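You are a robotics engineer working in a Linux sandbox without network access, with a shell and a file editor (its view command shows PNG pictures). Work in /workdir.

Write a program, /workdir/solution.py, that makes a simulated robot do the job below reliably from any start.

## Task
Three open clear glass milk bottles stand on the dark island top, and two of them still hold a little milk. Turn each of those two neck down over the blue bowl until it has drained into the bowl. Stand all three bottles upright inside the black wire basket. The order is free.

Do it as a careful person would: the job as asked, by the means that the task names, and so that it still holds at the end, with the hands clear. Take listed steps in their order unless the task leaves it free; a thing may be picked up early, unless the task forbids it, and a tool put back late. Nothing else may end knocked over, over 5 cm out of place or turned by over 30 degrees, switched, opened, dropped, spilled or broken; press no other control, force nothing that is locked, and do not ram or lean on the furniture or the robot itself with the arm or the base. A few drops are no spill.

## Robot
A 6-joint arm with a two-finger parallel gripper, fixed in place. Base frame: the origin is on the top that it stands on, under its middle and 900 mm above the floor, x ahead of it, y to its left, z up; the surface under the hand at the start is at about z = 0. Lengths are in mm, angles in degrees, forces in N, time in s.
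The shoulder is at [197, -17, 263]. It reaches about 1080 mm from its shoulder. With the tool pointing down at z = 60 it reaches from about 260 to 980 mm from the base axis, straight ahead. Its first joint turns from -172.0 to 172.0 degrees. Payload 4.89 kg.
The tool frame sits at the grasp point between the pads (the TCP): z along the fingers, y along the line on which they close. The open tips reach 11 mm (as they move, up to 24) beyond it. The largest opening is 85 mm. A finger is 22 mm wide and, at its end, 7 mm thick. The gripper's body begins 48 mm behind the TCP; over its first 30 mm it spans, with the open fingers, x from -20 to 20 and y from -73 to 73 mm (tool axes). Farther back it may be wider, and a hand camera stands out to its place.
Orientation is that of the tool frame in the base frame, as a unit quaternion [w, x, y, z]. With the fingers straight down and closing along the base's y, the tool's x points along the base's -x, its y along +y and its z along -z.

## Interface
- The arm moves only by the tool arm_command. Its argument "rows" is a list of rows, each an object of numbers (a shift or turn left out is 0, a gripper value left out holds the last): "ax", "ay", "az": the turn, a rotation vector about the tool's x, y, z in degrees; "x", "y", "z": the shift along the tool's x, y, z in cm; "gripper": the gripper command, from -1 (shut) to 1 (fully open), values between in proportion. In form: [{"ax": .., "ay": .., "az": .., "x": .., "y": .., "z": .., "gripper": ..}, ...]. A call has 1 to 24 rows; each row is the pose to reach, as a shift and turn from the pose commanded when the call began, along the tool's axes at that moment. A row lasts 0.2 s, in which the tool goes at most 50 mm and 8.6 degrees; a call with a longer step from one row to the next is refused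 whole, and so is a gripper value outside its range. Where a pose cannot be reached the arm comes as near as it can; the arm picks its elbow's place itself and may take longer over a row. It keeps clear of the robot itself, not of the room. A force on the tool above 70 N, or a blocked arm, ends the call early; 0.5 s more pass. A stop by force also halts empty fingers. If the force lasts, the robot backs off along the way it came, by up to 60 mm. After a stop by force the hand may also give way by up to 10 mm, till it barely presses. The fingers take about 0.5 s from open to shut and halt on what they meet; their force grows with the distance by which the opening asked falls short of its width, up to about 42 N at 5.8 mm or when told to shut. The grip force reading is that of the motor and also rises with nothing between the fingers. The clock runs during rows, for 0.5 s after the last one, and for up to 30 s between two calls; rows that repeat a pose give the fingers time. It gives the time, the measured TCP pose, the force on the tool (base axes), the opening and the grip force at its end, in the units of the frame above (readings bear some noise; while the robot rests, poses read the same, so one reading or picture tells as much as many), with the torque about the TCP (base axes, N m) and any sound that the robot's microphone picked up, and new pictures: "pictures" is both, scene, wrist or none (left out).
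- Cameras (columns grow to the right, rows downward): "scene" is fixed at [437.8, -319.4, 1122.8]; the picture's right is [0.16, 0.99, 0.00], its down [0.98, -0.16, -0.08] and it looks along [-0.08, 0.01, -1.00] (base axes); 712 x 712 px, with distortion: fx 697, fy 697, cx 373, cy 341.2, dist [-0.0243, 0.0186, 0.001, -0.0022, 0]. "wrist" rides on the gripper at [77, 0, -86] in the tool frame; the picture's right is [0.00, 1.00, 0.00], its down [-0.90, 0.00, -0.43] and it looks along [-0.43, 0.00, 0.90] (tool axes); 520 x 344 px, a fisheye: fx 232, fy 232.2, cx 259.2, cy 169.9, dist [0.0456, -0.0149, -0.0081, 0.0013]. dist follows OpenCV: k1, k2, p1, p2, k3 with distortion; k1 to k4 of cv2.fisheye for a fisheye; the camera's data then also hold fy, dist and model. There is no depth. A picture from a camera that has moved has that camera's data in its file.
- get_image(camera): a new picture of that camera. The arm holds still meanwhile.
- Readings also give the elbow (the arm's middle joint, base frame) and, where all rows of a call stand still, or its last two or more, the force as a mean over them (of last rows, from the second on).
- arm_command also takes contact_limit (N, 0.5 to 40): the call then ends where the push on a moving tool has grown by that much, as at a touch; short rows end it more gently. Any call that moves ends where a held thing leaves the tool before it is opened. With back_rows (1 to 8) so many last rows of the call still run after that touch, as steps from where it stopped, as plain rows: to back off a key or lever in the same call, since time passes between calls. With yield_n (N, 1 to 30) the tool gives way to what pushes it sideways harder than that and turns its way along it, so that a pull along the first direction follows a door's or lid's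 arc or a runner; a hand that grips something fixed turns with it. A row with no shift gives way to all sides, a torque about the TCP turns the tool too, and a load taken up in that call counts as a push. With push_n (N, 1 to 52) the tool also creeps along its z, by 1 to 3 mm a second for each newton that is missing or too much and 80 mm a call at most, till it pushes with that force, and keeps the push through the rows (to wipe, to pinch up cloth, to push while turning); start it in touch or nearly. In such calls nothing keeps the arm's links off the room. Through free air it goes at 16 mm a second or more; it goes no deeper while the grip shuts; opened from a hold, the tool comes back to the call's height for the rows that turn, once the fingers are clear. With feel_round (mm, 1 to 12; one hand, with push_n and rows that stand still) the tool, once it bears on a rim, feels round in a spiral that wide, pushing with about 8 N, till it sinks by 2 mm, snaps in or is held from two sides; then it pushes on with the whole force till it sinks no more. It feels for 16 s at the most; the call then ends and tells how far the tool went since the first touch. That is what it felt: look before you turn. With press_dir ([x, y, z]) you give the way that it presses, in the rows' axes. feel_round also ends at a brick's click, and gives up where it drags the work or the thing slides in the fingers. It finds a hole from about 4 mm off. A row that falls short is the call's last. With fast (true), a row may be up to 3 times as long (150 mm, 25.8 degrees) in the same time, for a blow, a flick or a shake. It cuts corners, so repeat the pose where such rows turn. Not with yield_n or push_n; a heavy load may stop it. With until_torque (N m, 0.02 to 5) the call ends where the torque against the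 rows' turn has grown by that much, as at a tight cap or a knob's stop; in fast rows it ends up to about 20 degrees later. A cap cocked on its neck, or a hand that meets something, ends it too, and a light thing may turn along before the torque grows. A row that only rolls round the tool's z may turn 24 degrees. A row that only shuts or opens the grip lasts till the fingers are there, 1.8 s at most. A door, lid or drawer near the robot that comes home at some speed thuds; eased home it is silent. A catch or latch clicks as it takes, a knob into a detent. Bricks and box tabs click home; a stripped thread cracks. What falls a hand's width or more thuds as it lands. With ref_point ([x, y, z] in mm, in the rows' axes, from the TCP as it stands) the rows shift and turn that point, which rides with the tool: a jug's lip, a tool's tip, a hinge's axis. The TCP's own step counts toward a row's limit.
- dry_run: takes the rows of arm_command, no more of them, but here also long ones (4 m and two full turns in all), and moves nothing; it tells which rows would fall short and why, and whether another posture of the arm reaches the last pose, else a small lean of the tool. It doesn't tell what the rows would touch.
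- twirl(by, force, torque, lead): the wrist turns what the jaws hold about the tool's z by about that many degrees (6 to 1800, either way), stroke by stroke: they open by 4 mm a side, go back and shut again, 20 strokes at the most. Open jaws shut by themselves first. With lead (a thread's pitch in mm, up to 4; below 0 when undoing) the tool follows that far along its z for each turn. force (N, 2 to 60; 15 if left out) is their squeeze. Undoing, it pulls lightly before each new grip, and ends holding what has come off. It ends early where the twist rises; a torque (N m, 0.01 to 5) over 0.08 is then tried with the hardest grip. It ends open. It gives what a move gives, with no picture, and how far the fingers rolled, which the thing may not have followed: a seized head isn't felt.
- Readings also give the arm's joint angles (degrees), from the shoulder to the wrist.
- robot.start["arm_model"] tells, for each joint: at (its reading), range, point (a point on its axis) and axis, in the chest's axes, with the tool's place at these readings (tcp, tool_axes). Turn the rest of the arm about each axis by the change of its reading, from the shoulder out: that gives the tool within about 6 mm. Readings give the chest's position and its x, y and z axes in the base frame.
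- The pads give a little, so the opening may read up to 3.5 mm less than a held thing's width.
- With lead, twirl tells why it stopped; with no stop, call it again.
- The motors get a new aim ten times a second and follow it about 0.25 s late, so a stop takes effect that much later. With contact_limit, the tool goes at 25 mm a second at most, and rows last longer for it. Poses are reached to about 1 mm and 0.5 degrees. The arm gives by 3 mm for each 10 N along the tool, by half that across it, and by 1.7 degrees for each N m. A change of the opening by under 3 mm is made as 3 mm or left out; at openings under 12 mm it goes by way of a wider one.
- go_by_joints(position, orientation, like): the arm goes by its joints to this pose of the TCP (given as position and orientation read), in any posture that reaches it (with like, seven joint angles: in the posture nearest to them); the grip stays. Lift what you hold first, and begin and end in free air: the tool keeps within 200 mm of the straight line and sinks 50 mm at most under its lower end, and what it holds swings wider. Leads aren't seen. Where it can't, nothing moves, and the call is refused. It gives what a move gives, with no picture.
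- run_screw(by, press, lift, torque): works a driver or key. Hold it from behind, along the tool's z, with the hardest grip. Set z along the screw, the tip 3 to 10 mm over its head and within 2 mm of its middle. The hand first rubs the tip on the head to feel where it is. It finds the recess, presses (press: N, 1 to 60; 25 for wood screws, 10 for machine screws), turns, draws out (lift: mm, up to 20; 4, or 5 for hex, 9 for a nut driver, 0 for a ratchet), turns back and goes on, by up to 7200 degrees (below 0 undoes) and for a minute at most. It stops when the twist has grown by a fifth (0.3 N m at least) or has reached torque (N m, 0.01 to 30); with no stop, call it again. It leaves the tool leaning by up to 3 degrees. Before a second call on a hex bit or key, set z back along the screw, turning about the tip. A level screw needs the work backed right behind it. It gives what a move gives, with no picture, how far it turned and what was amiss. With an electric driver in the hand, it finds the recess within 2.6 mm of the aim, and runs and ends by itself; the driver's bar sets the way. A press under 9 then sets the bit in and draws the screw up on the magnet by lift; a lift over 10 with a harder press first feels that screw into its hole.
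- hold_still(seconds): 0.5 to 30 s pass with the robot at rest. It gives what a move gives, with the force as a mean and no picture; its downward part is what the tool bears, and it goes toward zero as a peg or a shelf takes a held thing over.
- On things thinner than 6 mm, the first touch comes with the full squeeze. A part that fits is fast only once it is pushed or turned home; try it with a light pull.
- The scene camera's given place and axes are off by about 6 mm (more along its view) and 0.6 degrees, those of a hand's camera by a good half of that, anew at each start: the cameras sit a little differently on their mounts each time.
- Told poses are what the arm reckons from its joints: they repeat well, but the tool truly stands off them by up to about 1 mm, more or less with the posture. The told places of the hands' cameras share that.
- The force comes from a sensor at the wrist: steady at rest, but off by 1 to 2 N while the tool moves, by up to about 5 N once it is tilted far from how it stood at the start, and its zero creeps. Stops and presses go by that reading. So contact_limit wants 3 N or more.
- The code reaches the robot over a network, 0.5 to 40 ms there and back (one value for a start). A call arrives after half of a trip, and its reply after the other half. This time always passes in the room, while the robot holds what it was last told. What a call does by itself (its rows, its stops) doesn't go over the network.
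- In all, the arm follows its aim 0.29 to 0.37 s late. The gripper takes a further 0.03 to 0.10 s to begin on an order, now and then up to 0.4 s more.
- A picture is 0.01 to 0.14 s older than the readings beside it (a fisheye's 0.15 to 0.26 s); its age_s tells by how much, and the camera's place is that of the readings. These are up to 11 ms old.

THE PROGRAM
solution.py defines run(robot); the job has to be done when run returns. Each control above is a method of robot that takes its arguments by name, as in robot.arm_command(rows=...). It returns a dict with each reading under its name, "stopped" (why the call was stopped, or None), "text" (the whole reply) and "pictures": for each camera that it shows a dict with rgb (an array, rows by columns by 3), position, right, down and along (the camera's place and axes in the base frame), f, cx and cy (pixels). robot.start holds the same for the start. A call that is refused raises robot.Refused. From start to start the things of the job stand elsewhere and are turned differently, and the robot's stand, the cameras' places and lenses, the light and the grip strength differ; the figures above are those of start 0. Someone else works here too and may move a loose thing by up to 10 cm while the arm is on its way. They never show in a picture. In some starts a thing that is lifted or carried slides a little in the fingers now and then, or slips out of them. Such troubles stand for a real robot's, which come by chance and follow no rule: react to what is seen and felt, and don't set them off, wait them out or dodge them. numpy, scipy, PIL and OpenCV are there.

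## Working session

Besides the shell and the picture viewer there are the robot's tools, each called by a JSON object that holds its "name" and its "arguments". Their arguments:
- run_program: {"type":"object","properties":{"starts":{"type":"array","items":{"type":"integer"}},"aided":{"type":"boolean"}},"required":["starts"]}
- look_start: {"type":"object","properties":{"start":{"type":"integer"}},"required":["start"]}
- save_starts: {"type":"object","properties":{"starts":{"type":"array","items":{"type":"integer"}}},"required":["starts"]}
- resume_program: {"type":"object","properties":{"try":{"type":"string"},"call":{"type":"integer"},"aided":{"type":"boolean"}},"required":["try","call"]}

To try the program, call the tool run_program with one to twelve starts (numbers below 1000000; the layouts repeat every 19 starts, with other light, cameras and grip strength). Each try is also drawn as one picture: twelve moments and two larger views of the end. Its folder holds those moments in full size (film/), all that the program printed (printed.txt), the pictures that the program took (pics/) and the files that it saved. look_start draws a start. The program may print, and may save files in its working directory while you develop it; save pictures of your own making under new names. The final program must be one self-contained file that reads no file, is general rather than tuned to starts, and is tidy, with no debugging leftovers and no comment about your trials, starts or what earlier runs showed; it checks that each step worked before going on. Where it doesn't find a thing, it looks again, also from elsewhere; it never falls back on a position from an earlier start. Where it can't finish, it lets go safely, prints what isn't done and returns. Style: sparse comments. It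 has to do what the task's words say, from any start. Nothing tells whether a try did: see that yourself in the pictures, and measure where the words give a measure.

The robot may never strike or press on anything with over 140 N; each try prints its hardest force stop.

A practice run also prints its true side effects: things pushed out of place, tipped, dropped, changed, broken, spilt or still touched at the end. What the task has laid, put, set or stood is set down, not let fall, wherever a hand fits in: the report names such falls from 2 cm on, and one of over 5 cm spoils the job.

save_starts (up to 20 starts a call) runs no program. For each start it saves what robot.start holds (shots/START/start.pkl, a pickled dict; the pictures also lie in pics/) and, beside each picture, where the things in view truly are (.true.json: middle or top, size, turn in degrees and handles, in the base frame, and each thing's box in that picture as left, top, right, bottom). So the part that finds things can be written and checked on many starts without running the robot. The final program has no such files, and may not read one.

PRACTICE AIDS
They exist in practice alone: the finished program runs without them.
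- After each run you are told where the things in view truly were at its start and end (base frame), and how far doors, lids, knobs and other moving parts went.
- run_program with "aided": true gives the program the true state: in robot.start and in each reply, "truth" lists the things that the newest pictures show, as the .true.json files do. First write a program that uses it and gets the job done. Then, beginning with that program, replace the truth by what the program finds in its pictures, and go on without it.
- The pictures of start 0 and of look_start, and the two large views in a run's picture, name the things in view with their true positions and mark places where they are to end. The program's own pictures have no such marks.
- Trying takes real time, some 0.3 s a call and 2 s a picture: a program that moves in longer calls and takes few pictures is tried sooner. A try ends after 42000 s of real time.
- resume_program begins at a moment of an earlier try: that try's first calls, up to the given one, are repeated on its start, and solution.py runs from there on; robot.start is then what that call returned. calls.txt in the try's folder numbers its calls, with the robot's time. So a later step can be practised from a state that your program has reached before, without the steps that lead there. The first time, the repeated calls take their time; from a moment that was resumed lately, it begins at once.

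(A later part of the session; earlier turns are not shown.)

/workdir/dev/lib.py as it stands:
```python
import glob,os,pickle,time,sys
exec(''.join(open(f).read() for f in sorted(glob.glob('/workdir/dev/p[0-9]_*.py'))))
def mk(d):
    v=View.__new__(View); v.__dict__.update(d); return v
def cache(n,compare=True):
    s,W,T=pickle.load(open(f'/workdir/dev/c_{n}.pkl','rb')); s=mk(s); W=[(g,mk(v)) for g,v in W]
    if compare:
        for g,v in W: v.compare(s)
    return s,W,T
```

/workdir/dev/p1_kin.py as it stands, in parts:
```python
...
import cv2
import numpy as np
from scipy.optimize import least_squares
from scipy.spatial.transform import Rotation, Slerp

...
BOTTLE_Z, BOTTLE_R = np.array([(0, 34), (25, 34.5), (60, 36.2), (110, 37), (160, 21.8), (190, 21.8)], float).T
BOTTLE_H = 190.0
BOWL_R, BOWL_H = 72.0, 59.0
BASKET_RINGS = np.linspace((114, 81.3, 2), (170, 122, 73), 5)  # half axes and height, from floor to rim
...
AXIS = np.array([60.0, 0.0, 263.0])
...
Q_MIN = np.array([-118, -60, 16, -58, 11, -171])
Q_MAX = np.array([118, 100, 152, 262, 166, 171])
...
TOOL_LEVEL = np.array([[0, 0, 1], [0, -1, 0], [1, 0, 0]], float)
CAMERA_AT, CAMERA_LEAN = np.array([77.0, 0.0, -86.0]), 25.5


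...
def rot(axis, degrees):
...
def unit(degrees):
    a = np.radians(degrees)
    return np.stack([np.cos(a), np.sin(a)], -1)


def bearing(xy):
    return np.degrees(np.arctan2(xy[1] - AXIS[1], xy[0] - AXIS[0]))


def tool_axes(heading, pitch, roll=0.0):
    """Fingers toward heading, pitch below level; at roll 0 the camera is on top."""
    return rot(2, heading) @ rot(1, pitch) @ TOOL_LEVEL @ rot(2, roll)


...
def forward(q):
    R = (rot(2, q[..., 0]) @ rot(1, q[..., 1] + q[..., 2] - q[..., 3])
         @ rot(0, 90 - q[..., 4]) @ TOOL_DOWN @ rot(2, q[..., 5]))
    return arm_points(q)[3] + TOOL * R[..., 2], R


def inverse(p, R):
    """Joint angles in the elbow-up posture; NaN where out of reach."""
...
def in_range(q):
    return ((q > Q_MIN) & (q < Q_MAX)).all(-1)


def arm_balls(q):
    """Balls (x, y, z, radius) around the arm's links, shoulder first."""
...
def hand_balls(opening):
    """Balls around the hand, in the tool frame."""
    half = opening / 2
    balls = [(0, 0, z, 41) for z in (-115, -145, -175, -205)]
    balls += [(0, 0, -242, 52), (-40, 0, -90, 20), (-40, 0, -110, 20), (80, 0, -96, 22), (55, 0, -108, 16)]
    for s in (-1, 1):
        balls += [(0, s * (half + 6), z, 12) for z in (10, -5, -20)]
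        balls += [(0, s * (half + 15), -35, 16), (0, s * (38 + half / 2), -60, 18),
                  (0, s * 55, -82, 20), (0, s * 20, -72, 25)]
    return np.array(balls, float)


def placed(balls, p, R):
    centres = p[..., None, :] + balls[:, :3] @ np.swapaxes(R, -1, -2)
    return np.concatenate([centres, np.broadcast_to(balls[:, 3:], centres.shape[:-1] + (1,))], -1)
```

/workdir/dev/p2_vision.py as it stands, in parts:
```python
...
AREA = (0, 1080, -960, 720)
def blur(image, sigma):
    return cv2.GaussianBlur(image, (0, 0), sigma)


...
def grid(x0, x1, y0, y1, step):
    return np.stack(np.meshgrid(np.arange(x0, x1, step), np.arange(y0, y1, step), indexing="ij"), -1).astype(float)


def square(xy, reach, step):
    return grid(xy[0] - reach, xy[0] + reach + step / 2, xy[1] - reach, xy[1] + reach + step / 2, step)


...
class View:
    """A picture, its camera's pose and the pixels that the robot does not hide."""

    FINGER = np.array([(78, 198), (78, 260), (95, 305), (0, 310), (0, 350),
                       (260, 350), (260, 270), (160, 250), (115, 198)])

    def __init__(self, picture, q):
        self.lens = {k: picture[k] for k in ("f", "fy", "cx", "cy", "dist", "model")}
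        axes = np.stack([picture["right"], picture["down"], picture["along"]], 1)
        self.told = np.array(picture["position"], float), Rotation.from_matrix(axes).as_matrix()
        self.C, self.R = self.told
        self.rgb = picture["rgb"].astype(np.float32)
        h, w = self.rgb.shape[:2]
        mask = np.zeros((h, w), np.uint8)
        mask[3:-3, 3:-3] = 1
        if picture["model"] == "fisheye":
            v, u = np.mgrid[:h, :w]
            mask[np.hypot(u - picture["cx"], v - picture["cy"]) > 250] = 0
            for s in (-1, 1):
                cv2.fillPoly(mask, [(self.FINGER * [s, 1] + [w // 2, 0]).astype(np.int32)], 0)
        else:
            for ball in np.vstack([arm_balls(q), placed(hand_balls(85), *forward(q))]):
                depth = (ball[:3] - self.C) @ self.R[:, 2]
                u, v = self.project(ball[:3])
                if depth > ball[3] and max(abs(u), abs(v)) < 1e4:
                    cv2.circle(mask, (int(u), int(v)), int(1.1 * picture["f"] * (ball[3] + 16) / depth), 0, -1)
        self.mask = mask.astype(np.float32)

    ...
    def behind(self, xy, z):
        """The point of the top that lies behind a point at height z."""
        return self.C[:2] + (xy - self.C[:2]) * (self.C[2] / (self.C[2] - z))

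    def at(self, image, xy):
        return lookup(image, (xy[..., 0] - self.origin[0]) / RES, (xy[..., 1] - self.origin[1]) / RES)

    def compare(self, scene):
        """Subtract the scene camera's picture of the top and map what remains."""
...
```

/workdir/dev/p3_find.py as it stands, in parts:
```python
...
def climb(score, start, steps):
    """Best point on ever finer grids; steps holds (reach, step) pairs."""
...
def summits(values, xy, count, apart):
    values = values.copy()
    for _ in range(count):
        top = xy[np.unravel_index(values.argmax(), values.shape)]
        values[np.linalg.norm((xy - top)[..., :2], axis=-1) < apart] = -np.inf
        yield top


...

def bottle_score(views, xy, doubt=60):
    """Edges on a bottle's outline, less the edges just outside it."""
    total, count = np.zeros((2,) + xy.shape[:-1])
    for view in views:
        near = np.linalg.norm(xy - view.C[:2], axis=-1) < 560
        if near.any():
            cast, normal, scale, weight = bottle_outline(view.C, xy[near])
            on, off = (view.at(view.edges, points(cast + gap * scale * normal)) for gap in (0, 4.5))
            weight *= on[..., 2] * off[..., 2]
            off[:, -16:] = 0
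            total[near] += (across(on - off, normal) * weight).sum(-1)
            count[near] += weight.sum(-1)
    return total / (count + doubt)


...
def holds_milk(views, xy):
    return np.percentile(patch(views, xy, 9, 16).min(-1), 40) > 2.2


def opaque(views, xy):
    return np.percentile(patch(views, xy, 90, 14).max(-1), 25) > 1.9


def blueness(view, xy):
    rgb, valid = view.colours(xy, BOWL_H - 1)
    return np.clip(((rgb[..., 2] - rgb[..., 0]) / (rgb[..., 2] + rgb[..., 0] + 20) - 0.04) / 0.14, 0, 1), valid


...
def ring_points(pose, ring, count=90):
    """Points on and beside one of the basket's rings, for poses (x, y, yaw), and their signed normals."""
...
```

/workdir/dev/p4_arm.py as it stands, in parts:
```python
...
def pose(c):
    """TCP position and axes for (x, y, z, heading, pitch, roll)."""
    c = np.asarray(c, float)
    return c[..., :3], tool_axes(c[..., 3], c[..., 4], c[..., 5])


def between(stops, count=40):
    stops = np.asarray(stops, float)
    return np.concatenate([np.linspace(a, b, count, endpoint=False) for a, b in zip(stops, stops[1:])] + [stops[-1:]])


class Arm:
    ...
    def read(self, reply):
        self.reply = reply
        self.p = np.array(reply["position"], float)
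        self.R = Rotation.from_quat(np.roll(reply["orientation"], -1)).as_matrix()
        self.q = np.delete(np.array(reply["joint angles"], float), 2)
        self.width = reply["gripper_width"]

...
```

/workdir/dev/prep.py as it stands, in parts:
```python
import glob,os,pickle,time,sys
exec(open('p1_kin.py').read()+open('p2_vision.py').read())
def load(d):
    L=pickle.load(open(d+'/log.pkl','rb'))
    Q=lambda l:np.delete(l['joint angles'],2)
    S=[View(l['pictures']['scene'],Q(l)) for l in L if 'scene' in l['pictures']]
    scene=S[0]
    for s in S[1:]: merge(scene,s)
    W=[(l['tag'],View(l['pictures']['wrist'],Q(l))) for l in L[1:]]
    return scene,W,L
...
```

View /workdir/dev/a.png

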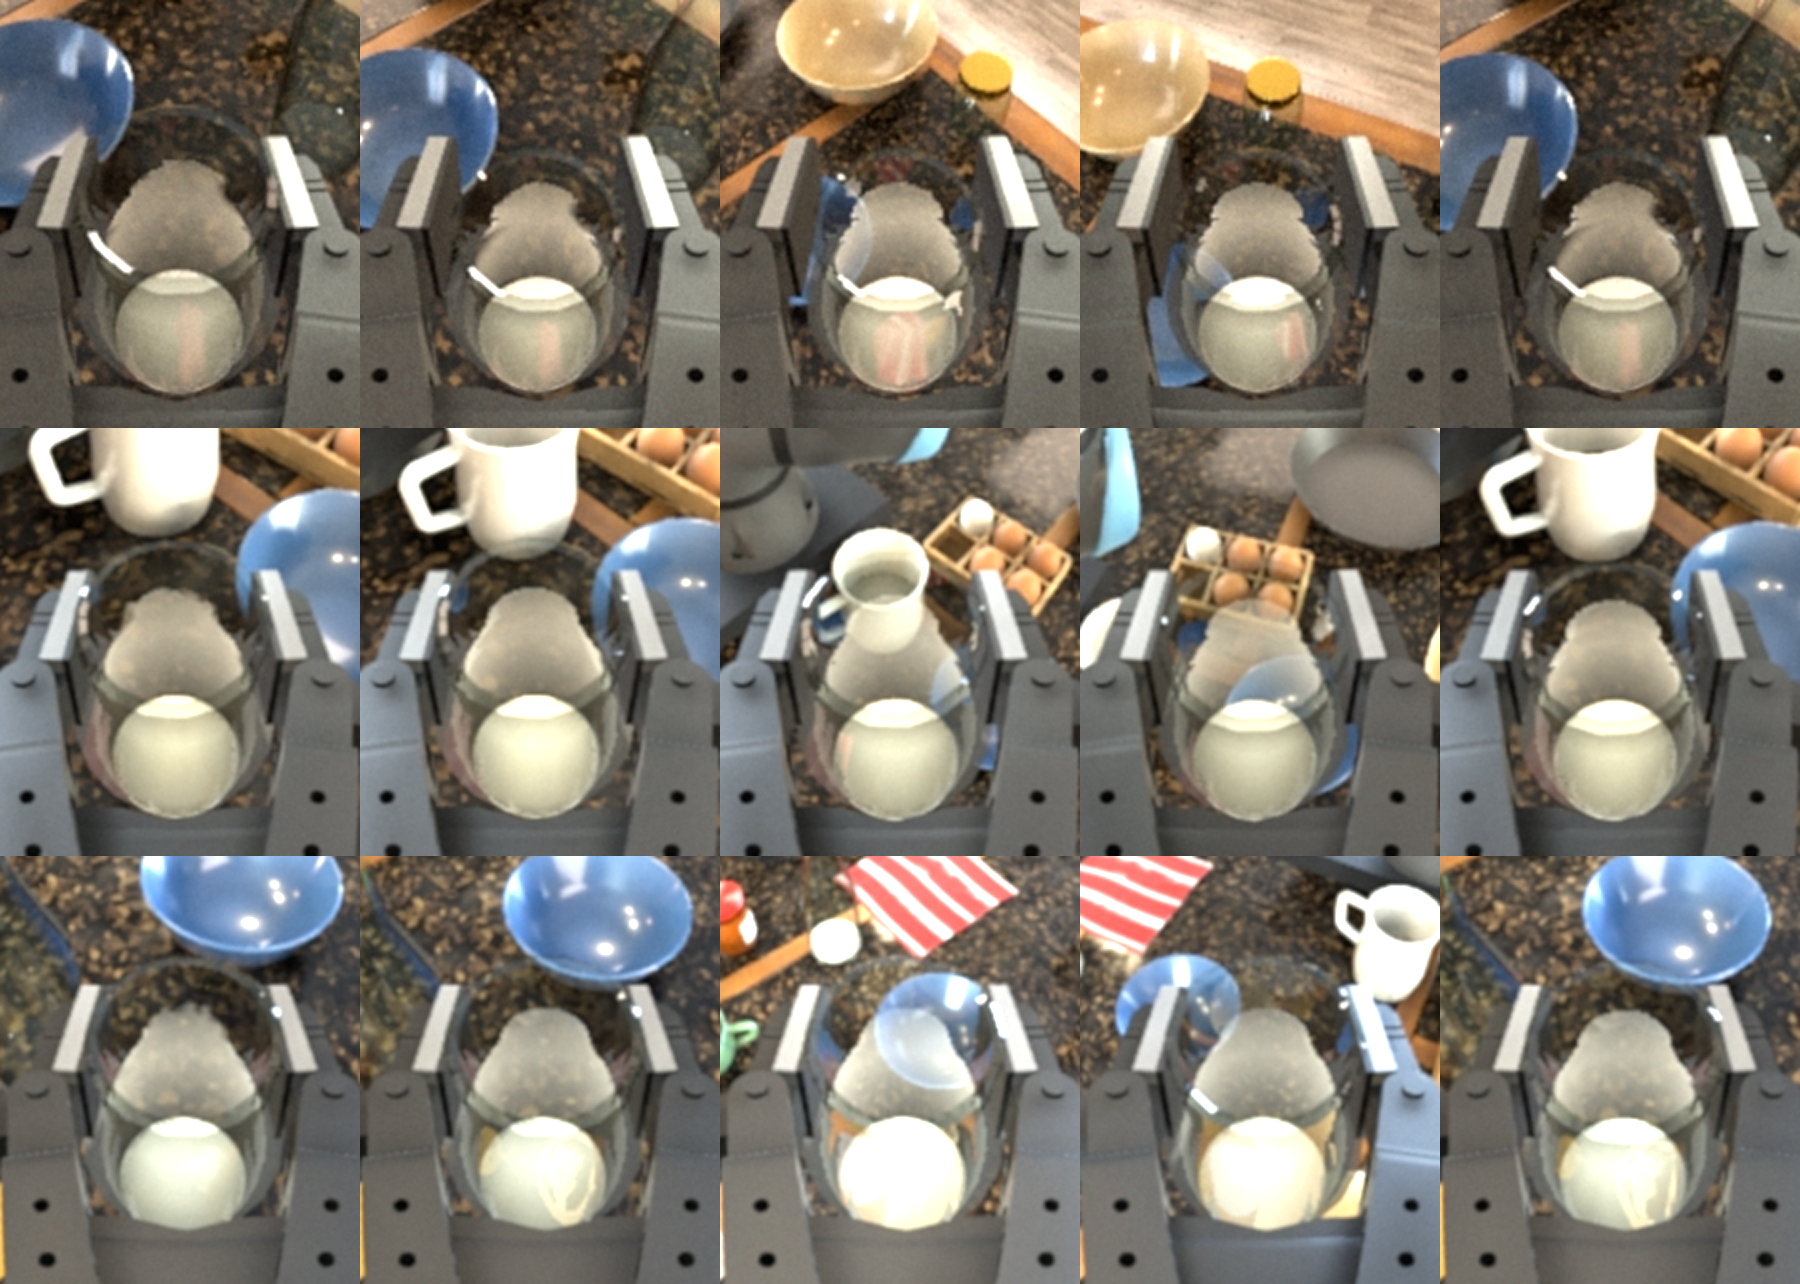

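```bash
cd /workdir/dev; cat > t7.py <<'EOF'
from lib import *
np.set_printoptions(precision=1,suppress=True,linewidth=200)
for n in range(19,38):
    s,W,T=cache(n,False); row=[]
    for g,v in W:
        if g[:3]!='pre': continue
        v.compare(s); b=T['bottles'][int(g[3])]; G=square(b,120,2); m=bottle_score([v],G,10)
        xy,sc=climb(lambda c:bottle_score([v],c,10),b,[(8,1)])
        far=np.linalg.norm(G[...,None,:]-T['bottles'],axis=-1).min(-1)>12
        row.append(f'{xy-b} {sc:.2f}/{m[far].max():.2f}')
    print(n,*row)
EOF
python t7.py
cat > t8.py <<'EOF'
from lib import *
import json
from PIL import Image
np.set_printoptions(precision=1,suppress=True,linewidth=200)
print(json.load(open(sorted(glob.glob('../runs/009_start0/pics/*wrist.json'))[3])))
EOF
python t8.py
```

```text
19 [-2.  5.] 0.29/0.31 [2. 1.] 0.33/0.28 [1. 0.] 0.22/0.21
20 [0. 0.] 0.23/0.32 [0. 1.] 0.23/0.22 [0. 1.] 0.24/0.19
21 [-2.  4.] 0.25/0.22 [ 2. -1.] 0.32/0.20 [ 1. -1.] 0.22/0.18
22 [-1.  5.] 0.25/0.25 [-3.  2.] 0.41/0.24 [-1.  0.] 0.28/0.20
23 [4. 1.] 0.15/0.29 [1. 0.] 0.25/0.33 [1. 2.] 0.31/0.20
24 [1. 0.] 0.26/0.24 [ 1. -1.] 0.24/0.19 [2. 1.] 0.24/0.21
25 [2. 0.] 0.22/0.28 [-3.  0.] 0.28/0.24 [2. 0.] 0.21/0.23
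26 [ 7. -2.] 0.21/0.24 [-6.  0.] 0.29/0.22 [ 1. -4.] 0.25/0.21
27 [ 1. -1.] 0.23/0.24 [1. 1.] 0.28/0.35 [ 1. -1.] 0.29/0.20
28 [ 5. -1.] 0.21/0.29 [-6.  3.] 0.21/0.27 [-1.  0.] 0.27/0.24
29 [-3.  4.] 0.20/0.20 [-1.  1.] 0.25/0.22 [ 0. -2.] 0.26/0.19
30 [0. 0.] 0.18/0.28 [2. 1.] 0.31/0.24 [0. 2.] 0.19/0.22
31 [ 3. -3.] 0.22/0.34 [ 1. -1.] 0.20/0.24 [0. 0.] 0.23/0.18
32 [1. 1.] 0.24/0.26 [1. 5.] 0.20/0.26 [1. 1.] 0.18/0.15
33 [-3.  5.] 0.24/0.27 [-6. -1.] 0.23/0.24 [ 1. -2.] 0.29/0.19
34 [ 3. -1.] 0.16/0.31 [-1.  1.] 0.22/0.18 [0. 0.] 0.23/0.18
35 [-1.  0.] 0.17/0.26 [ 0. -1.] 0.21/0.30 [-1.  1.] 0.27/0.19
36 [-2.  8.] 0.20/0.23 [-1. -6.] 0.15/0.25 [ 0. -4.] 0.14/0.21
37 [ 3. -4.] 0.22/0.28 [-1.  5.] 0.19/0.29 [ 1. -2.] 0.24/0.19
{'position': [352.7, -227.9, 309.7], 'right': [0.7582, -0.652, -0.0028], 'down': [-0.5043, -0.5836, -0.6365], 'along': [0.4134, 0.484, -0.7712], 'f': 232.0, 'cx': 259.2, 'cy': 169.9, 'fy': 232.2, 'dist': [0.0456, -0.0149, -0.0081, 0.0013], 'model': 'fisheye', 'age_s': 0.215}
```

```bash
cd /workdir/dev; python - <<'EOF'
s=open('p1_kin.py').read()
s=s.replace("import numpy as np\n","import numpy as np\nfrom scipy.ndimage import distance_transform_edt, map_coordinates\n")
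s=s.replace('''CAMERA_AT, CAMERA_LEAN = np.array([77.0, 0.0, -86.0]), 25.5
''','''CAMERA_AT = np.array([77.0, 0.0, -86.0])
STAND = np.array([(60, 0, z, 85) for z in (120, 180, 240)] + [(-94, -156, z, 40) for z in range(120, 1100, 50)], float)

# Handling
GRIP_Z, GRIP_PITCH = 173.0, 22.0
HOVER_Z, CARRY_Z = 228.0, 405.0
CLUTTER_H = 125.0
SLOTS = np.array([(-60, -20), (60, -20), (0, 39)], float)
''')
open('p1_kin.py','w').write(s)
s=open('p2_vision.py').read()
s=s.replace('''    FINGER = np.array([(78, 198), (78, 260), (95, 305), (0, 310), (0, 350),
                       (260, 350), (260, 270), (160, 250), (115, 198)])

    def __init__(self, picture, q):''','''    OPEN = np.array([(78, 198), (78, 260), (95, 305), (0, 310), (0, 350), (260, 350), (260, 270), (160, 250), (115, 198)])
    HOLDING = np.array([(43, 194), (49, 245), (46, 320), (0, 320), (0, 350), (260, 350), (260, 290), (95, 240), (66, 194)])

    def __init__(self, picture, q, holding=False):''')
s=s.replace("            for s in (-1, 1):\n                cv2.fillPoly(mask, [(self.FINGER *","            finger = self.HOLDING if holding else self.OPEN\n            for s in (-1, 1):\n                cv2.fillPoly(mask, [(finger *")
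s=s.replace("            for ball in np.vstack([arm_balls(q), placed(hand_balls(85), *forward(q))]):","            hand = np.vstack([hand_balls(85), bottle_balls()]) if holding else hand_balls(85)\n            for ball in np.vstack([arm_balls(q), placed(hand, *forward(q))]):")
open('p2_vision.py','w').write(s)
s=open('p1_kin.py').read()
s=s.replace('''def placed(balls''','''def bottle_balls(slid=0.0):
    """Balls around the held bottle, in the tool frame."""
    z, r = np.array([(22, 41), (50, 39), (80, 39), (108, 39), (135, 32), (158, 25), (178, 25)], float).T
    return np.c_[np.outer(z - GRIP_Z - slid, tool_axes(0, GRIP_PITCH)[2]), r]


def placed(balls''')
open('p1_kin.py','w').write(s)

s=open('p3_find.py').read()
s=s.replace('''def blueness(''','''def find_bottles(views, xy, count):
    """Bottles on a grid of places, as (score, place), best first."""
    coarse = bottle_score(views, xy, soft=True)
    fits = [climb(lambda c: bottle_score(views, c), start, [(4.5, 1.5), (1, 0.5)])
            for start in summits(coarse, xy, count, 28)]
    fits = [(score + 0.1 * holds_milk(views, xy), xy) for xy, score in fits if not opaque(views, xy)]
    found = []
    for score, xy in sorted(fits, key=lambda fit: -fit[0]):
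        if all(np.linalg.norm(xy - other) > 70 for _, other in found):
            found.append((score, xy))
    return found


def blueness(''')
s=s.replace("def bottle_score(views, xy, doubt=60):","def bottle_score(views, xy, soft=False):").replace("count + doubt)","count + 60)")
s=s.replace("            on, off = (view.at(view.edges, points","            edges = blur(view.edges, 1) if soft else view.edges\n            on, off = (view.at(edges, points")
open('p3_find.py','w').write(s)
EOF
cat > p5_plan.py <<'EOF'
# ------------------------------------------------------------------- planning

def beyond(sideways, above):
    """Distance from an upright solid, given the distances from its side and its top."""
    return np.where((sideways > 0) & (above > 0), np.hypot(sideways, above), np.maximum(sideways, above))


class Room:
    """Where the things stand, and the space that the pictures show to be free."""

    CELL = 8

    def __init__(self, scene, views, bottles, bowl, basket):
        self.bottles, self.bowl, self.basket = bottles, bowl, basket
        xy, levels = grid(*AREA, self.CELL), np.arange(self.CELL / 2, 400, self.CELL)
        free = np.stack([sum(view.at(view.bare, eye.behind(xy, z)) for view in views for eye in (view, scene))
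                         for z in levels[levels < 300]], -1) > 0.9
        low = np.count_nonzero(levels < CLUTTER_H)
        sure = np.where(free[..., :low], 0, levels[:low] + self.CELL / 2).max(-1)
        maybe = sure + (sure >= CLUTTER_H) * self.CELL * np.cumprod(~free[..., low:], -1).sum(-1)
        known = (np.linalg.norm(xy - bowl, axis=-1) < BOWL_R + 14) | (self.off_basket(xy) < 10)
        for bottle in bottles:
            known |= np.linalg.norm(xy - bottle.xy, axis=-1) < 54
        self.sure, self.maybe = (
            np.minimum(self.CELL * (distance_transform_edt(levels > (height * ~known)[..., None]) - 0.5), levels)
            for height in (sure, maybe))

    def in_basket_frame(self, xy):
        return (xy - self.basket[:2]) @ rot(2, self.basket[2])[:2, :2]

    def off_basket(self, xy):
        return (np.linalg.norm(self.in_basket_frame(xy) / (195, 125), axis=-1) - 1) * 125

    def distance(self, field, balls):
        cells = (balls[..., :3] - (AREA[0], AREA[2], self.CELL / 2)) / self.CELL
        found = map_coordinates(field, np.moveaxis(cells, -1, 0), order=1, mode="nearest")
        return found + np.maximum(balls[..., 2] - 400, 0) - balls[..., 3]

    def gap(self, balls, others):
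        """The least distance of the balls from anything, with bottles standing at others."""
        xy, z = balls[..., :2], balls[..., 2]
        gaps = [beyond(np.linalg.norm(xy - self.bowl, axis=-1) - BOWL_R, z - BOWL_H), beyond(self.off_basket(xy), z - 106)]
        for other in others:
            gaps.append(beyond(np.linalg.norm(xy - other, axis=-1) - np.interp(z - 8, BOTTLE_Z, BOTTLE_R), z - BOTTLE_H - 3))
        return np.minimum(np.min(gaps, 0) - balls[..., 3], self.distance(self.sure, balls)).min(-1)

    def cost(self, path, hand, others):
        """How bad a dense path of poses is; infinite where the arm can't follow it freely."""
        q = inverse(*path)
        if not in_range(q).all() or np.abs(np.diff(q, axis=0)).max(initial=0) > 40:
            return np.inf
        arm, hand = arm_balls(q), placed(hand, *path)
        outer = np.concatenate([arm[:, 19:], hand], 1)
        own = min(apart(hand, arm[:, :27]), apart(outer, STAND[None]), apart(arm[:, 6:19], STAND[None, 3:]),
                  apart(arm[:, 30:], arm[:, :12]))
        gap = min(self.gap(outer, others).min(), own)
        if gap < 4:
            return np.inf
        unseen = np.maximum(10 - self.distance(self.maybe, outer), 0).sum(-1).max()
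        strain = np.maximum(20 - np.minimum(q - Q_MIN, Q_MAX - q), 0).max(0).sum()
        return 2 * max(25 - gap, 0) + 0.08 * unseen + 0.5 * strain


def apart(a, b):
    return (np.linalg.norm(a[:, :, None, :3] - b[:, None, :, :3], axis=-1) - a[:, :, None, 3] - b[:, None, :, 3]).min()


def cheapest(options, what):
    cost, choice = min(options, key=lambda option: option[0], default=(np.inf, None))
    if not np.isfinite(cost):
        raise Trouble(f"there is no free way {what}")
    return choice


def upright(xy, z, heading):
    return np.r_[xy, z, heading, GRIP_PITCH, 0]


def reaches(room, xy, others):
    """Costs and headings for taking or leaving a bottle at xy from above."""
    return [(room.cost(pose(between([upright(xy, z, heading) for z in (GRIP_Z, CARRY_Z)], 6)), hand_balls(85), others)
             + 0.03 * abs(turn - 170), heading)
            for turn in range(0, 360, 8) for heading in [bearing(xy) + turn]]


def next_slot(room, others):
    """The place in the basket to fill next and the heading for it, so that the others can still be filled."""
    inside = [xy for xy in others if room.off_basket(xy) < 0]
    floor = ring_points(room.basket, BASKET_RINGS[0])[0][:90]
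    options = []
    for side in (1, -1):
        slots = list(room.basket[:2] + SLOTS * side @ rot(2, room.basket[2])[:2, :2].T)
        for xy in inside:
            slots.pop(np.linalg.norm(slots - xy, axis=1).argmin())

        def spare(xy, around):
            wall = np.linalg.norm(xy[:, None] - floor, axis=-1).min(1) - 35
            return np.min([wall] + [np.linalg.norm(xy - other, axis=1) - 77 for other in around], 0)

        best = {}
        for order in itertools.permutations(range(len(slots))):
            steps = [(slot, frozenset(order[:i])) for i, slot in enumerate(order)]
            for slot, before in set(steps) - set(best):
                best[slot, before] = min(reaches(room, slots[slot], others + [slots[i] for i in before]))
            first = order[0]
            xy, room_left = climb(lambda c: spare(c, inside + [slots[i] for i in order[1:]]), slots[first], [(8, 1)])
            later = sum(min(best[step][0], 300) for step in steps[1:])
            if room_left > -2:
                options.append((best[steps[0]][0] + later - 10 * room_left, (xy, best[steps[0]][1])))
    return cheapest(options, "into the basket")


POUR_ROLL = np.arange(0, 171, 5.0)
POUR_PITCH = np.interp(POUR_ROLL, (125, 170), (GRIP_PITCH, 7))
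FLOW_BEGINS, FLOW_LOWEST, FLOW_ENDS = 16, 20, 25


def pours(room, others, slid):
    """Costs and paths for rolling the held bottle neck down with its mouth low over the bowl."""
    hand = np.vstack([hand_balls(44), bottle_balls(slid)])
    up = tool_axes(0, GRIP_PITCH)[2]
    heights = np.arange(104, 400, 6.0)
    options = []
    for heading, side in itertools.product(bearing(room.bowl) + np.arange(0, 360, 10), (1, -1)):
        c = np.stack(np.broadcast_arrays(0, 0, 0, heading, POUR_PITCH, side * POUR_ROLL), 1)
        R = pose(c)[1]
        axis = R @ up
        c[:, :3] = np.r_[room.bowl - 12 * axis[FLOW_LOWEST, :2], 0] - (BOTTLE_H - GRIP_Z - slid) * axis
        if not in_range(inverse(c[:FLOW_ENDS, :3] + (0, 0, 200), R[:FLOW_ENDS])).any():
            continue
        free = room.gap(placed(hand, c[:, None, :3] + heights[:, None] * (0, 0, 1), R[:, None]), others) > 11
        z = np.where(free, heights[0], heights + 6).max(1)
        z[:FLOW_LOWEST + 1] = np.maximum.accumulate(z[FLOW_LOWEST::-1])[::-1]
        z[FLOW_LOWEST:] = np.maximum.accumulate(z[FLOW_LOWEST:])
        for short, rise in itertools.product((0, 2, 4), (0, 50)):
            path = (c + np.outer(z + np.interp(POUR_ROLL, (125, 160), (0, rise)), np.eye(6)[2]))[:len(c) - short]
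            start = np.r_[path[0, :2], max(CARRY_Z, path[0, 2]), path[0, 3:]]
            cost = room.cost(pose(np.vstack([between([start, path[0]], 3), path])), hand, others)
            options.append((cost + 3 * z[FLOW_LOWEST - 1:FLOW_ENDS].mean() + 0.15 * path[-1, 2] + 12 * short, path))
    return options


def carry_paths(start, end):
    """Ways round the base that keep the bottle upright."""
    def polar(c):
        return np.r_[np.linalg.norm(c[:2] - AXIS[:2]), bearing(c), c[2], (c[3] - bearing(c)) % 360, c[4:]]

    a, b = polar(start), polar(end)
    easy = [np.r_[480, c[1], max(a[2], b[2]), 170, c[4:]] for c in (a, b)]
    for stops in ([a, b], [a, (easy[0] + easy[1]) / 2, b], [a, *easy, b]):
        c = between(stops)
        yield pose(np.c_[AXIS[:2] + c[:, :1] * unit(c[:, 1]), c[:, 2], c[:, 1] + c[:, 3], c[:, 4:]])


def camera_pose(xy, z, heading, pitch):
    return np.r_[np.r_[xy, z] - tool_axes(heading, pitch) @ CAMERA_AT, heading, pitch, 0]


EOF
cat > t9.py <<'EOF'
from lib import *
from types import SimpleNamespace as NS
np.set_printoptions(precision=0,suppress=True,linewidth=200)
class Trouble(Exception): pass
import lib; lib.Trouble=Trouble
def true_gap(balls,T):
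    O=np.array([(t['centre'][0],t['centre'][1],max(t['size'][:2])/2 if 'pan' not in t['name'] else 150,t['centre'][2]+t['size'][2]/2) for t in T['all'].values() if t.get('size') and not any(k in t['name'] for k in('basket','bottle','soup'))])
    return (beyond(np.linalg.norm(balls[...,None,:2]-O[:,:2],axis=-1)-O[:,2],balls[...,None,2]-O[:,3])-balls[...,None,3]).min()
def allballs(path,hand): 
    P=pose(path); return np.concatenate([arm_balls(inverse(*P))[:,19:],placed(hand,*P)],1)
for n in (map(int,sys.argv[1:]) if len(sys.argv)>1 else range(19,38)):
    s,W,T=cache(n); V=[v for g,v in W if g=='survey']; t0=time.time()
    F=find_bottles(V,grid(*AREA,4),14); t1=time.time()
    B=[NS(xy=xy,milk=holds_milk(V,xy)) for _,xy in F[:3]]
    err=max(np.linalg.norm(T['bottles']-b.xy,axis=1).min() for b in B)
    room=Room(s,V,B,T['bowl'],T['basket']); t2=time.time()
    print(n,'sc',[round(float(f[0]),2) for f in F[:4]],'err %.1f'%err,end=' ')
    B.sort(key=lambda b:(b.milk,np.linalg.norm(b.xy-room.bowl)))
    for b in B:
        oth=[o.xy for o in B if o is not b]
        c,h=min(reaches(room,b.xy,oth)); print('| g%.0f@%.0f/%.0f'%(c,(h-bearing(b.xy))%360,true_gap(allballs([upright(b.xy,GRIP_Z,h)],hand_balls(85)),T)),end=' '); cur=upright(b.xy,CARRY_Z,h)
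        hand=np.vstack([hand_balls(44),bottle_balls()])
        def carry(a,b): return ''.join('y' if np.isfinite(room.cost(p,hand,oth)) else 'n' for p in carry_paths(a,b))
        if b.milk:
            t3=time.time(); c,p=min(pours(room,oth,0),key=lambda o:o[0]); t3=time.time()-t3; nx=np.r_[p[0,:2],CARRY_Z,p[0,3:]]
            print(carry(cur,nx),'p%.0f@%.0f r%.0f z%.0f,%.0f,%.0f/%.0f'%(c,(p[0,3]-bearing(room.bowl))%360,p[-1,5],p[20,2],p[24,2],p[-1,2],true_gap(allballs(p,hand),T)),end=' '); cur=nx
        t4=time.time(); xy,h=next_slot(room,oth); t4=time.time()-t4; b.xy=xy
        print(carry(cur,upright(xy,CARRY_Z,h)),'s',room.in_basket_frame(xy),'%.0f@%.0f/%.0f'%(room.cost(pose([upright(xy,GRIP_Z,h)]),hand_balls(85),oth),(h-bearing(xy))%360,true_gap(allballs([upright(xy,GRIP_Z,h)],hand_balls(85)),T)),end=' ')
    print('t %.1f %.1f %.1f'%(t1-t0,t2-t1,t3),flush=True)
EOF
python t9.py
```

```text
19 sc [0.31, 0.27, 0.25, 0.13] err 1.8 | g4@112/89 yyy s [-64.  16.] 0@32/155 | g2@232/114 yyy p525@190 r170 z146,163,209/70 yyy s [ -0. -39.] 5@16/169 | g2@112/87 yyy p525@190 r170 z146,163,209/70 yyy s [64. 16.] 2@96/123 t 1.7 0.5 1.4
20 sc [0.36, 0.3, 0.27, 0.15] err 0.7 | g19@160/85 yyy s [ 60. -20.] 0@232/102 | g0@168/76 yyy p535@160 r170 z128,163,227/45 yyy s [-0. 39.] 4@240/43 | g1@152/67 yyy p535@160 r170 z128,163,227/45 yyy s [-66. -14.] 0@248/135 t 1.6 0.5 1.4
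21 sc [0.37, 0.34, 0.26, 0.22] err 1.0 | g2@88/92 yyy s [-67.  12.] 0@39/129 | g0@168/136 yyy p444@140 r-170 z116,139,155/25 yyy s [  0. -39.] 2@24/177 | g0@160/76 yyy p444@140 r-170 z116,139,155/25 yyy s [66. 14.] 7@88/114 t 1.9 0.6 1.6
22 sc [0.41, 0.39, 0.37, 0.14] err 0.7 | g8@72/68 nnn s [ 0. 39.] 2@256/122 | g3@256/134 yyy p406@260 r170 z116,121,155/45 ynn s [-64. -16.] 2@256/101 | g1@152/87 yyy p406@260 r170 z116,121,155/45 yyn s [ 64. -16.] 8@8/198 t 1.9 0.6 1.5
23 sc [0.31, 0.31, 0.25, 0.21] err 2.1 | g6@88/88 yyy s [-64.  16.] 0@40/156 | g6@80/52 yyy p451@80 r150 z116,121,128/2 yyy s [ -0. -39.] 6@16/169 | g1@152/74 yyy p426@140 r160 z116,121,141/46 yyy s [64. 16.] 14@96/125 t 1.8 0.6 1.6
24 sc [0.36, 0.32, 0.31, 0.15] err 1.5 | g1@136/82 nnn s [ 66. -13.] 0@249/127 | g0@176/128 yyy p559@230 r170 z140,169,229/41 ynn s [-0. 39.] 3@256/93 | g1@136/70 yyy p559@230 r170 z140,169,229/41 yyy s [-67. -13.] 0@304/107 t 1.8 0.6 1.5
25 sc [0.31, 0.3, 0.27, 0.24] err 563.0 | g0@160/128 yyy p491@170 r170 z128,151,227/35 yyy s [ 64. -16.] 0@241/117 | g1@128/69 yyy p491@170 r170 z128,151,227/35 ynn s [ 0. 39.] 0@240/78 | g55@304/-14 ynn p491@170 r170 z128,151,227/35 ynn s [-64. -16.] 0@248/109 t 2.0 0.6 1.6
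26 sc [0.33, 0.33, 0.31, 0.26] err 1.5 | g2@96/83 nyy s [ 64. -16.] 0@241/117 | g0@160/117 yyy p527@160 r170 z140,163,221/40 ynn s [ 0. 39.] 0@240/78 | g1@144/67 yyy p527@160 r170 z140,163,221/40 ynn s [-64. -16.] 0@248/109 t 1.8 0.6 1.6
27 sc [0.35, 0.32, 0.28, 0.22] err 1.1 | g43@208/46 yyy s [-68. -12.] 0@40/97 | g2@104/86 yyy p599@230 r170 z170,175,235/49 yyy s [ 0. 39.] 5@64/57 | g1@144/91 yyy p599@230 r170 z170,175,235/49 yyy s [ 66. -13.] 0@33/138 t 1.9 0.6 1.5
28 sc [0.35, 0.33, 0.31, 0.17] err 1.5 | g7@24/70 nnn s [ 67. -13.] 0@249/102 | g2@96/58 yyy p546@150 r170 z152,157,233/12 nnn s [ 0. 39.] 15@256/67 | g0@160/72 yyy p546@150 r170 z152,157,233/12 yyy s [-66. -13.] 0@304/89 t 1.9 0.6 1.6
29 sc [0.4, 0.32, 0.28, 0.28] err 2.1 | g2@120/91 yyy s [ 64. -16.] 0@241/117 | g2@224/107 yyy p484@170 r170 z128,145,221/35 ynn s [ 0. 39.] 0@240/78 | g1@128/61 yyy p484@170 r170 z128,145,221/35 ynn s [-64. -16.] 0@248/109 t 1.8 0.6 1.6
30 sc [0.38, 0.36, 0.3, 0.25] err 1.1 | g2@104/80 nnn s [ 64. -16.] 0@240/111 | g0@168/113 yyy p505@130 r-170 z140,157,179/34 nnn s [ 0. 39.] 8@248/102 | g1@152/75 yyy p505@130 r-170 z140,157,179/34 yyy s [-64. -16.] 0@304/91 t 1.8 0.5 1.4
31 sc [0.35, 0.35, 0.35, 0.24] err 1.5 | g2@120/69 nnn s [ 64. -16.] 0@240/111 | g1@200/131 yyy p438@130 r-170 z116,139,161/25 nnn s [ 0. 39.] 8@248/102 | g1@136/79 yyy p438@130 r-170 z116,139,161/25 nnn s [-64. -16.] 2@256/101 t 1.8 0.6 1.4
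32 sc [0.33, 0.29, 0.25, 0.15] err 1.1 | g2@120/90 nyy s [ 0. 39.] 0@304/81 | g0@168/128 yyy p415@170 r170 z116,121,185/12 ynn s [-64. -16.] 2@256/101 | g3@88/88 yyy p415@170 r170 z116,121,185/12 yyn s [ 64. -16.] 8@8/198 t 1.8 0.6 1.5
33 sc [0.41, 0.36, 0.3, 0.28] err 1.1 | g18@56/68 nyy s [ 64. -16.] 0@241/117 | g0@160/117 yyy p460@250 r170 z122,151,179/38 ynn s [ 0. 39.] 0@240/78 | g0@168/105 yyy p435@170 r170 z116,133,217/31 ynn s [-64. -16.] 0@248/109 t 1.8 0.6 1.5
34 sc [0.36, 0.36, 0.32, 0.13] err 0.7 | g0@168/80 ynn s [ 64. -16.] 0@240/111 | g0@168/85 yyy p428@130 r-170 z116,145,167/25 nnn s [ 0. 39.] 8@248/102 | g2@112/94 yyy p428@130 r-170 z116,145,167/25 yyy s [-64. -16.] 0@304/91 t 1.9 0.6 1.5
35 sc [0.4, 0.35, 0.34, 0.16] err 1.0 | g10@80/62 yyy s [-64.  16.] 0@40/155 | g0@168/116 yyy p468@260 r170 z128,139,217/40 yyy s [ -0. -39.] 0@40/172 | g2@88/81 yyy p468@260 r170 z128,139,217/40 nnn s [64. 16.] 2@80/146 t 1.8 0.6 1.4
36 sc [0.28, 0.27, 0.26, 0.11] err 1.6 | g3@88/81 yyy s [-64.  16.] 0@40/156 | g1@176/128 yyy p484@140 r-170 z134,151,167/30 yyy s [ -0. -39.] 6@16/169 | g1@128/82 yyy p484@140 r-170 z134,151,167/30 yyy s [64. 16.] 8@88/140 t 1.7 0.6 1.4
37 sc [0.39, 0.36, 0.33, 0.2] err 0.5 | g2@120/80 nnn s [-0. 39.] 0@304/138 | g0@168/119 yyy p449@160 r-170 z116,139,155/26 ynn s [-65. -14.] 0@304/117 | g2@120/94 yyy p449@160 r-170 z116,139,155/26 yyy s [ 60. -20.] 7@16/166 t 1.7 0.6 1.5
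```

```bash
cd /workdir/dev; cat > t1.py <<'EOF'
from lib import *
np.set_printoptions(precision=0,suppress=True,linewidth=200)
for r in (330,660):
  for h in range(0,360,30):
    c=upright(AXIS[:2]+r*unit(-20),CARRY_Z,-20+h); print(r,h,inverse(*pose(c)),end='   ' if h%60==0 else '\n')
s,W,T=cache(25); V=[v for g,v in W if g=='survey']
for n in (25,26,29,30,33,31):
    s,W,T=cache(n); V=[v for g,v in W if g=='survey']; F=find_bottles(V,grid(*AREA,4),14)
    print(n,[(round(float(a),2),b) for a,b in F[:6] if np.linalg.norm(T['bottles']-b,axis=1).min()>8])
EOF
python t1.py
```

```text
330 0 [nan nan nan nan nan nan]   330 30 [-109.  -53.  135.   32.   36.   34.]
330 60 [-89. -25. 125.  43.  44.  25.]   330 90 [-74.  -6. 111.  41.  57.  15.]
330 120 [-60.   6.  98.  38.  71.   8.]   330 150 [-47.  14.  89.  35.  87.   1.]
330 180 [-34.  16.  86.  35. 103.  -5.]   330 210 [-22.  13.  91.  39. 120. -13.]
330 240 [-12.   4. 102.  49. 137. -26.]   330 270 [ -5. -11. 120.  78. 154. -55.]
330 300 [  -6.  -20.  145.  158.  153. -127.]   330 330 [ -30.  -39.  158.  185.  109. -172.]
660 0 [-38.  13. 121. 201.  73. 173.]   660 30 [-50.  14. 117. 182.  37. 147.]
660 60 [-53.  15. 100. 108.  22.  82.]   660 90 [-50.  33.  64.  46.  36.  33.]
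660 120 [-44.  58.  18.  12.  57.  15.]   660 150 [-36.  nan  nan  nan  77.   5.]
660 180 [-29.  nan  nan  nan  98.  -3.]   660 210 [-21.  nan  nan  nan 119. -13.]
660 240 [-16.  53.  29.  27. 140. -29.]   660 270 [-12.  30.  76.  87. 157. -70.]
660 300 [ -14.   24.  101.  170.  148. -140.]   660 330 [ -23.   18.  115.  198.  115. -169.]
25 [(0.27, array([ 512., -812.])), (0.15, array([ 348., -800.])), (0.13, array([226., 249.]))]
26 [(0.26, array([ 512., -815.])), (0.22, array([236., 102.])), (0.18, array([ 465., -732.]))]
29 [(0.28, array([ 510., -815.])), (0.22, array([232., 104.])), (0.14, array([ 463., -732.]))]
30 [(0.25, array([ 532., -801.])), (0.16, array([ 556., -933.])), (0.15, array([ 476., -880.]))]
33 [(0.28, array([ 512., -815.])), (0.16, array([ 344., -782.])), (0.14, array([ 462., -728.]))]
31 [(0.24, array([233.,  52.])), (0.13, array([ 259., -640.])), (0.11, array([ 576., -498.]))]
```

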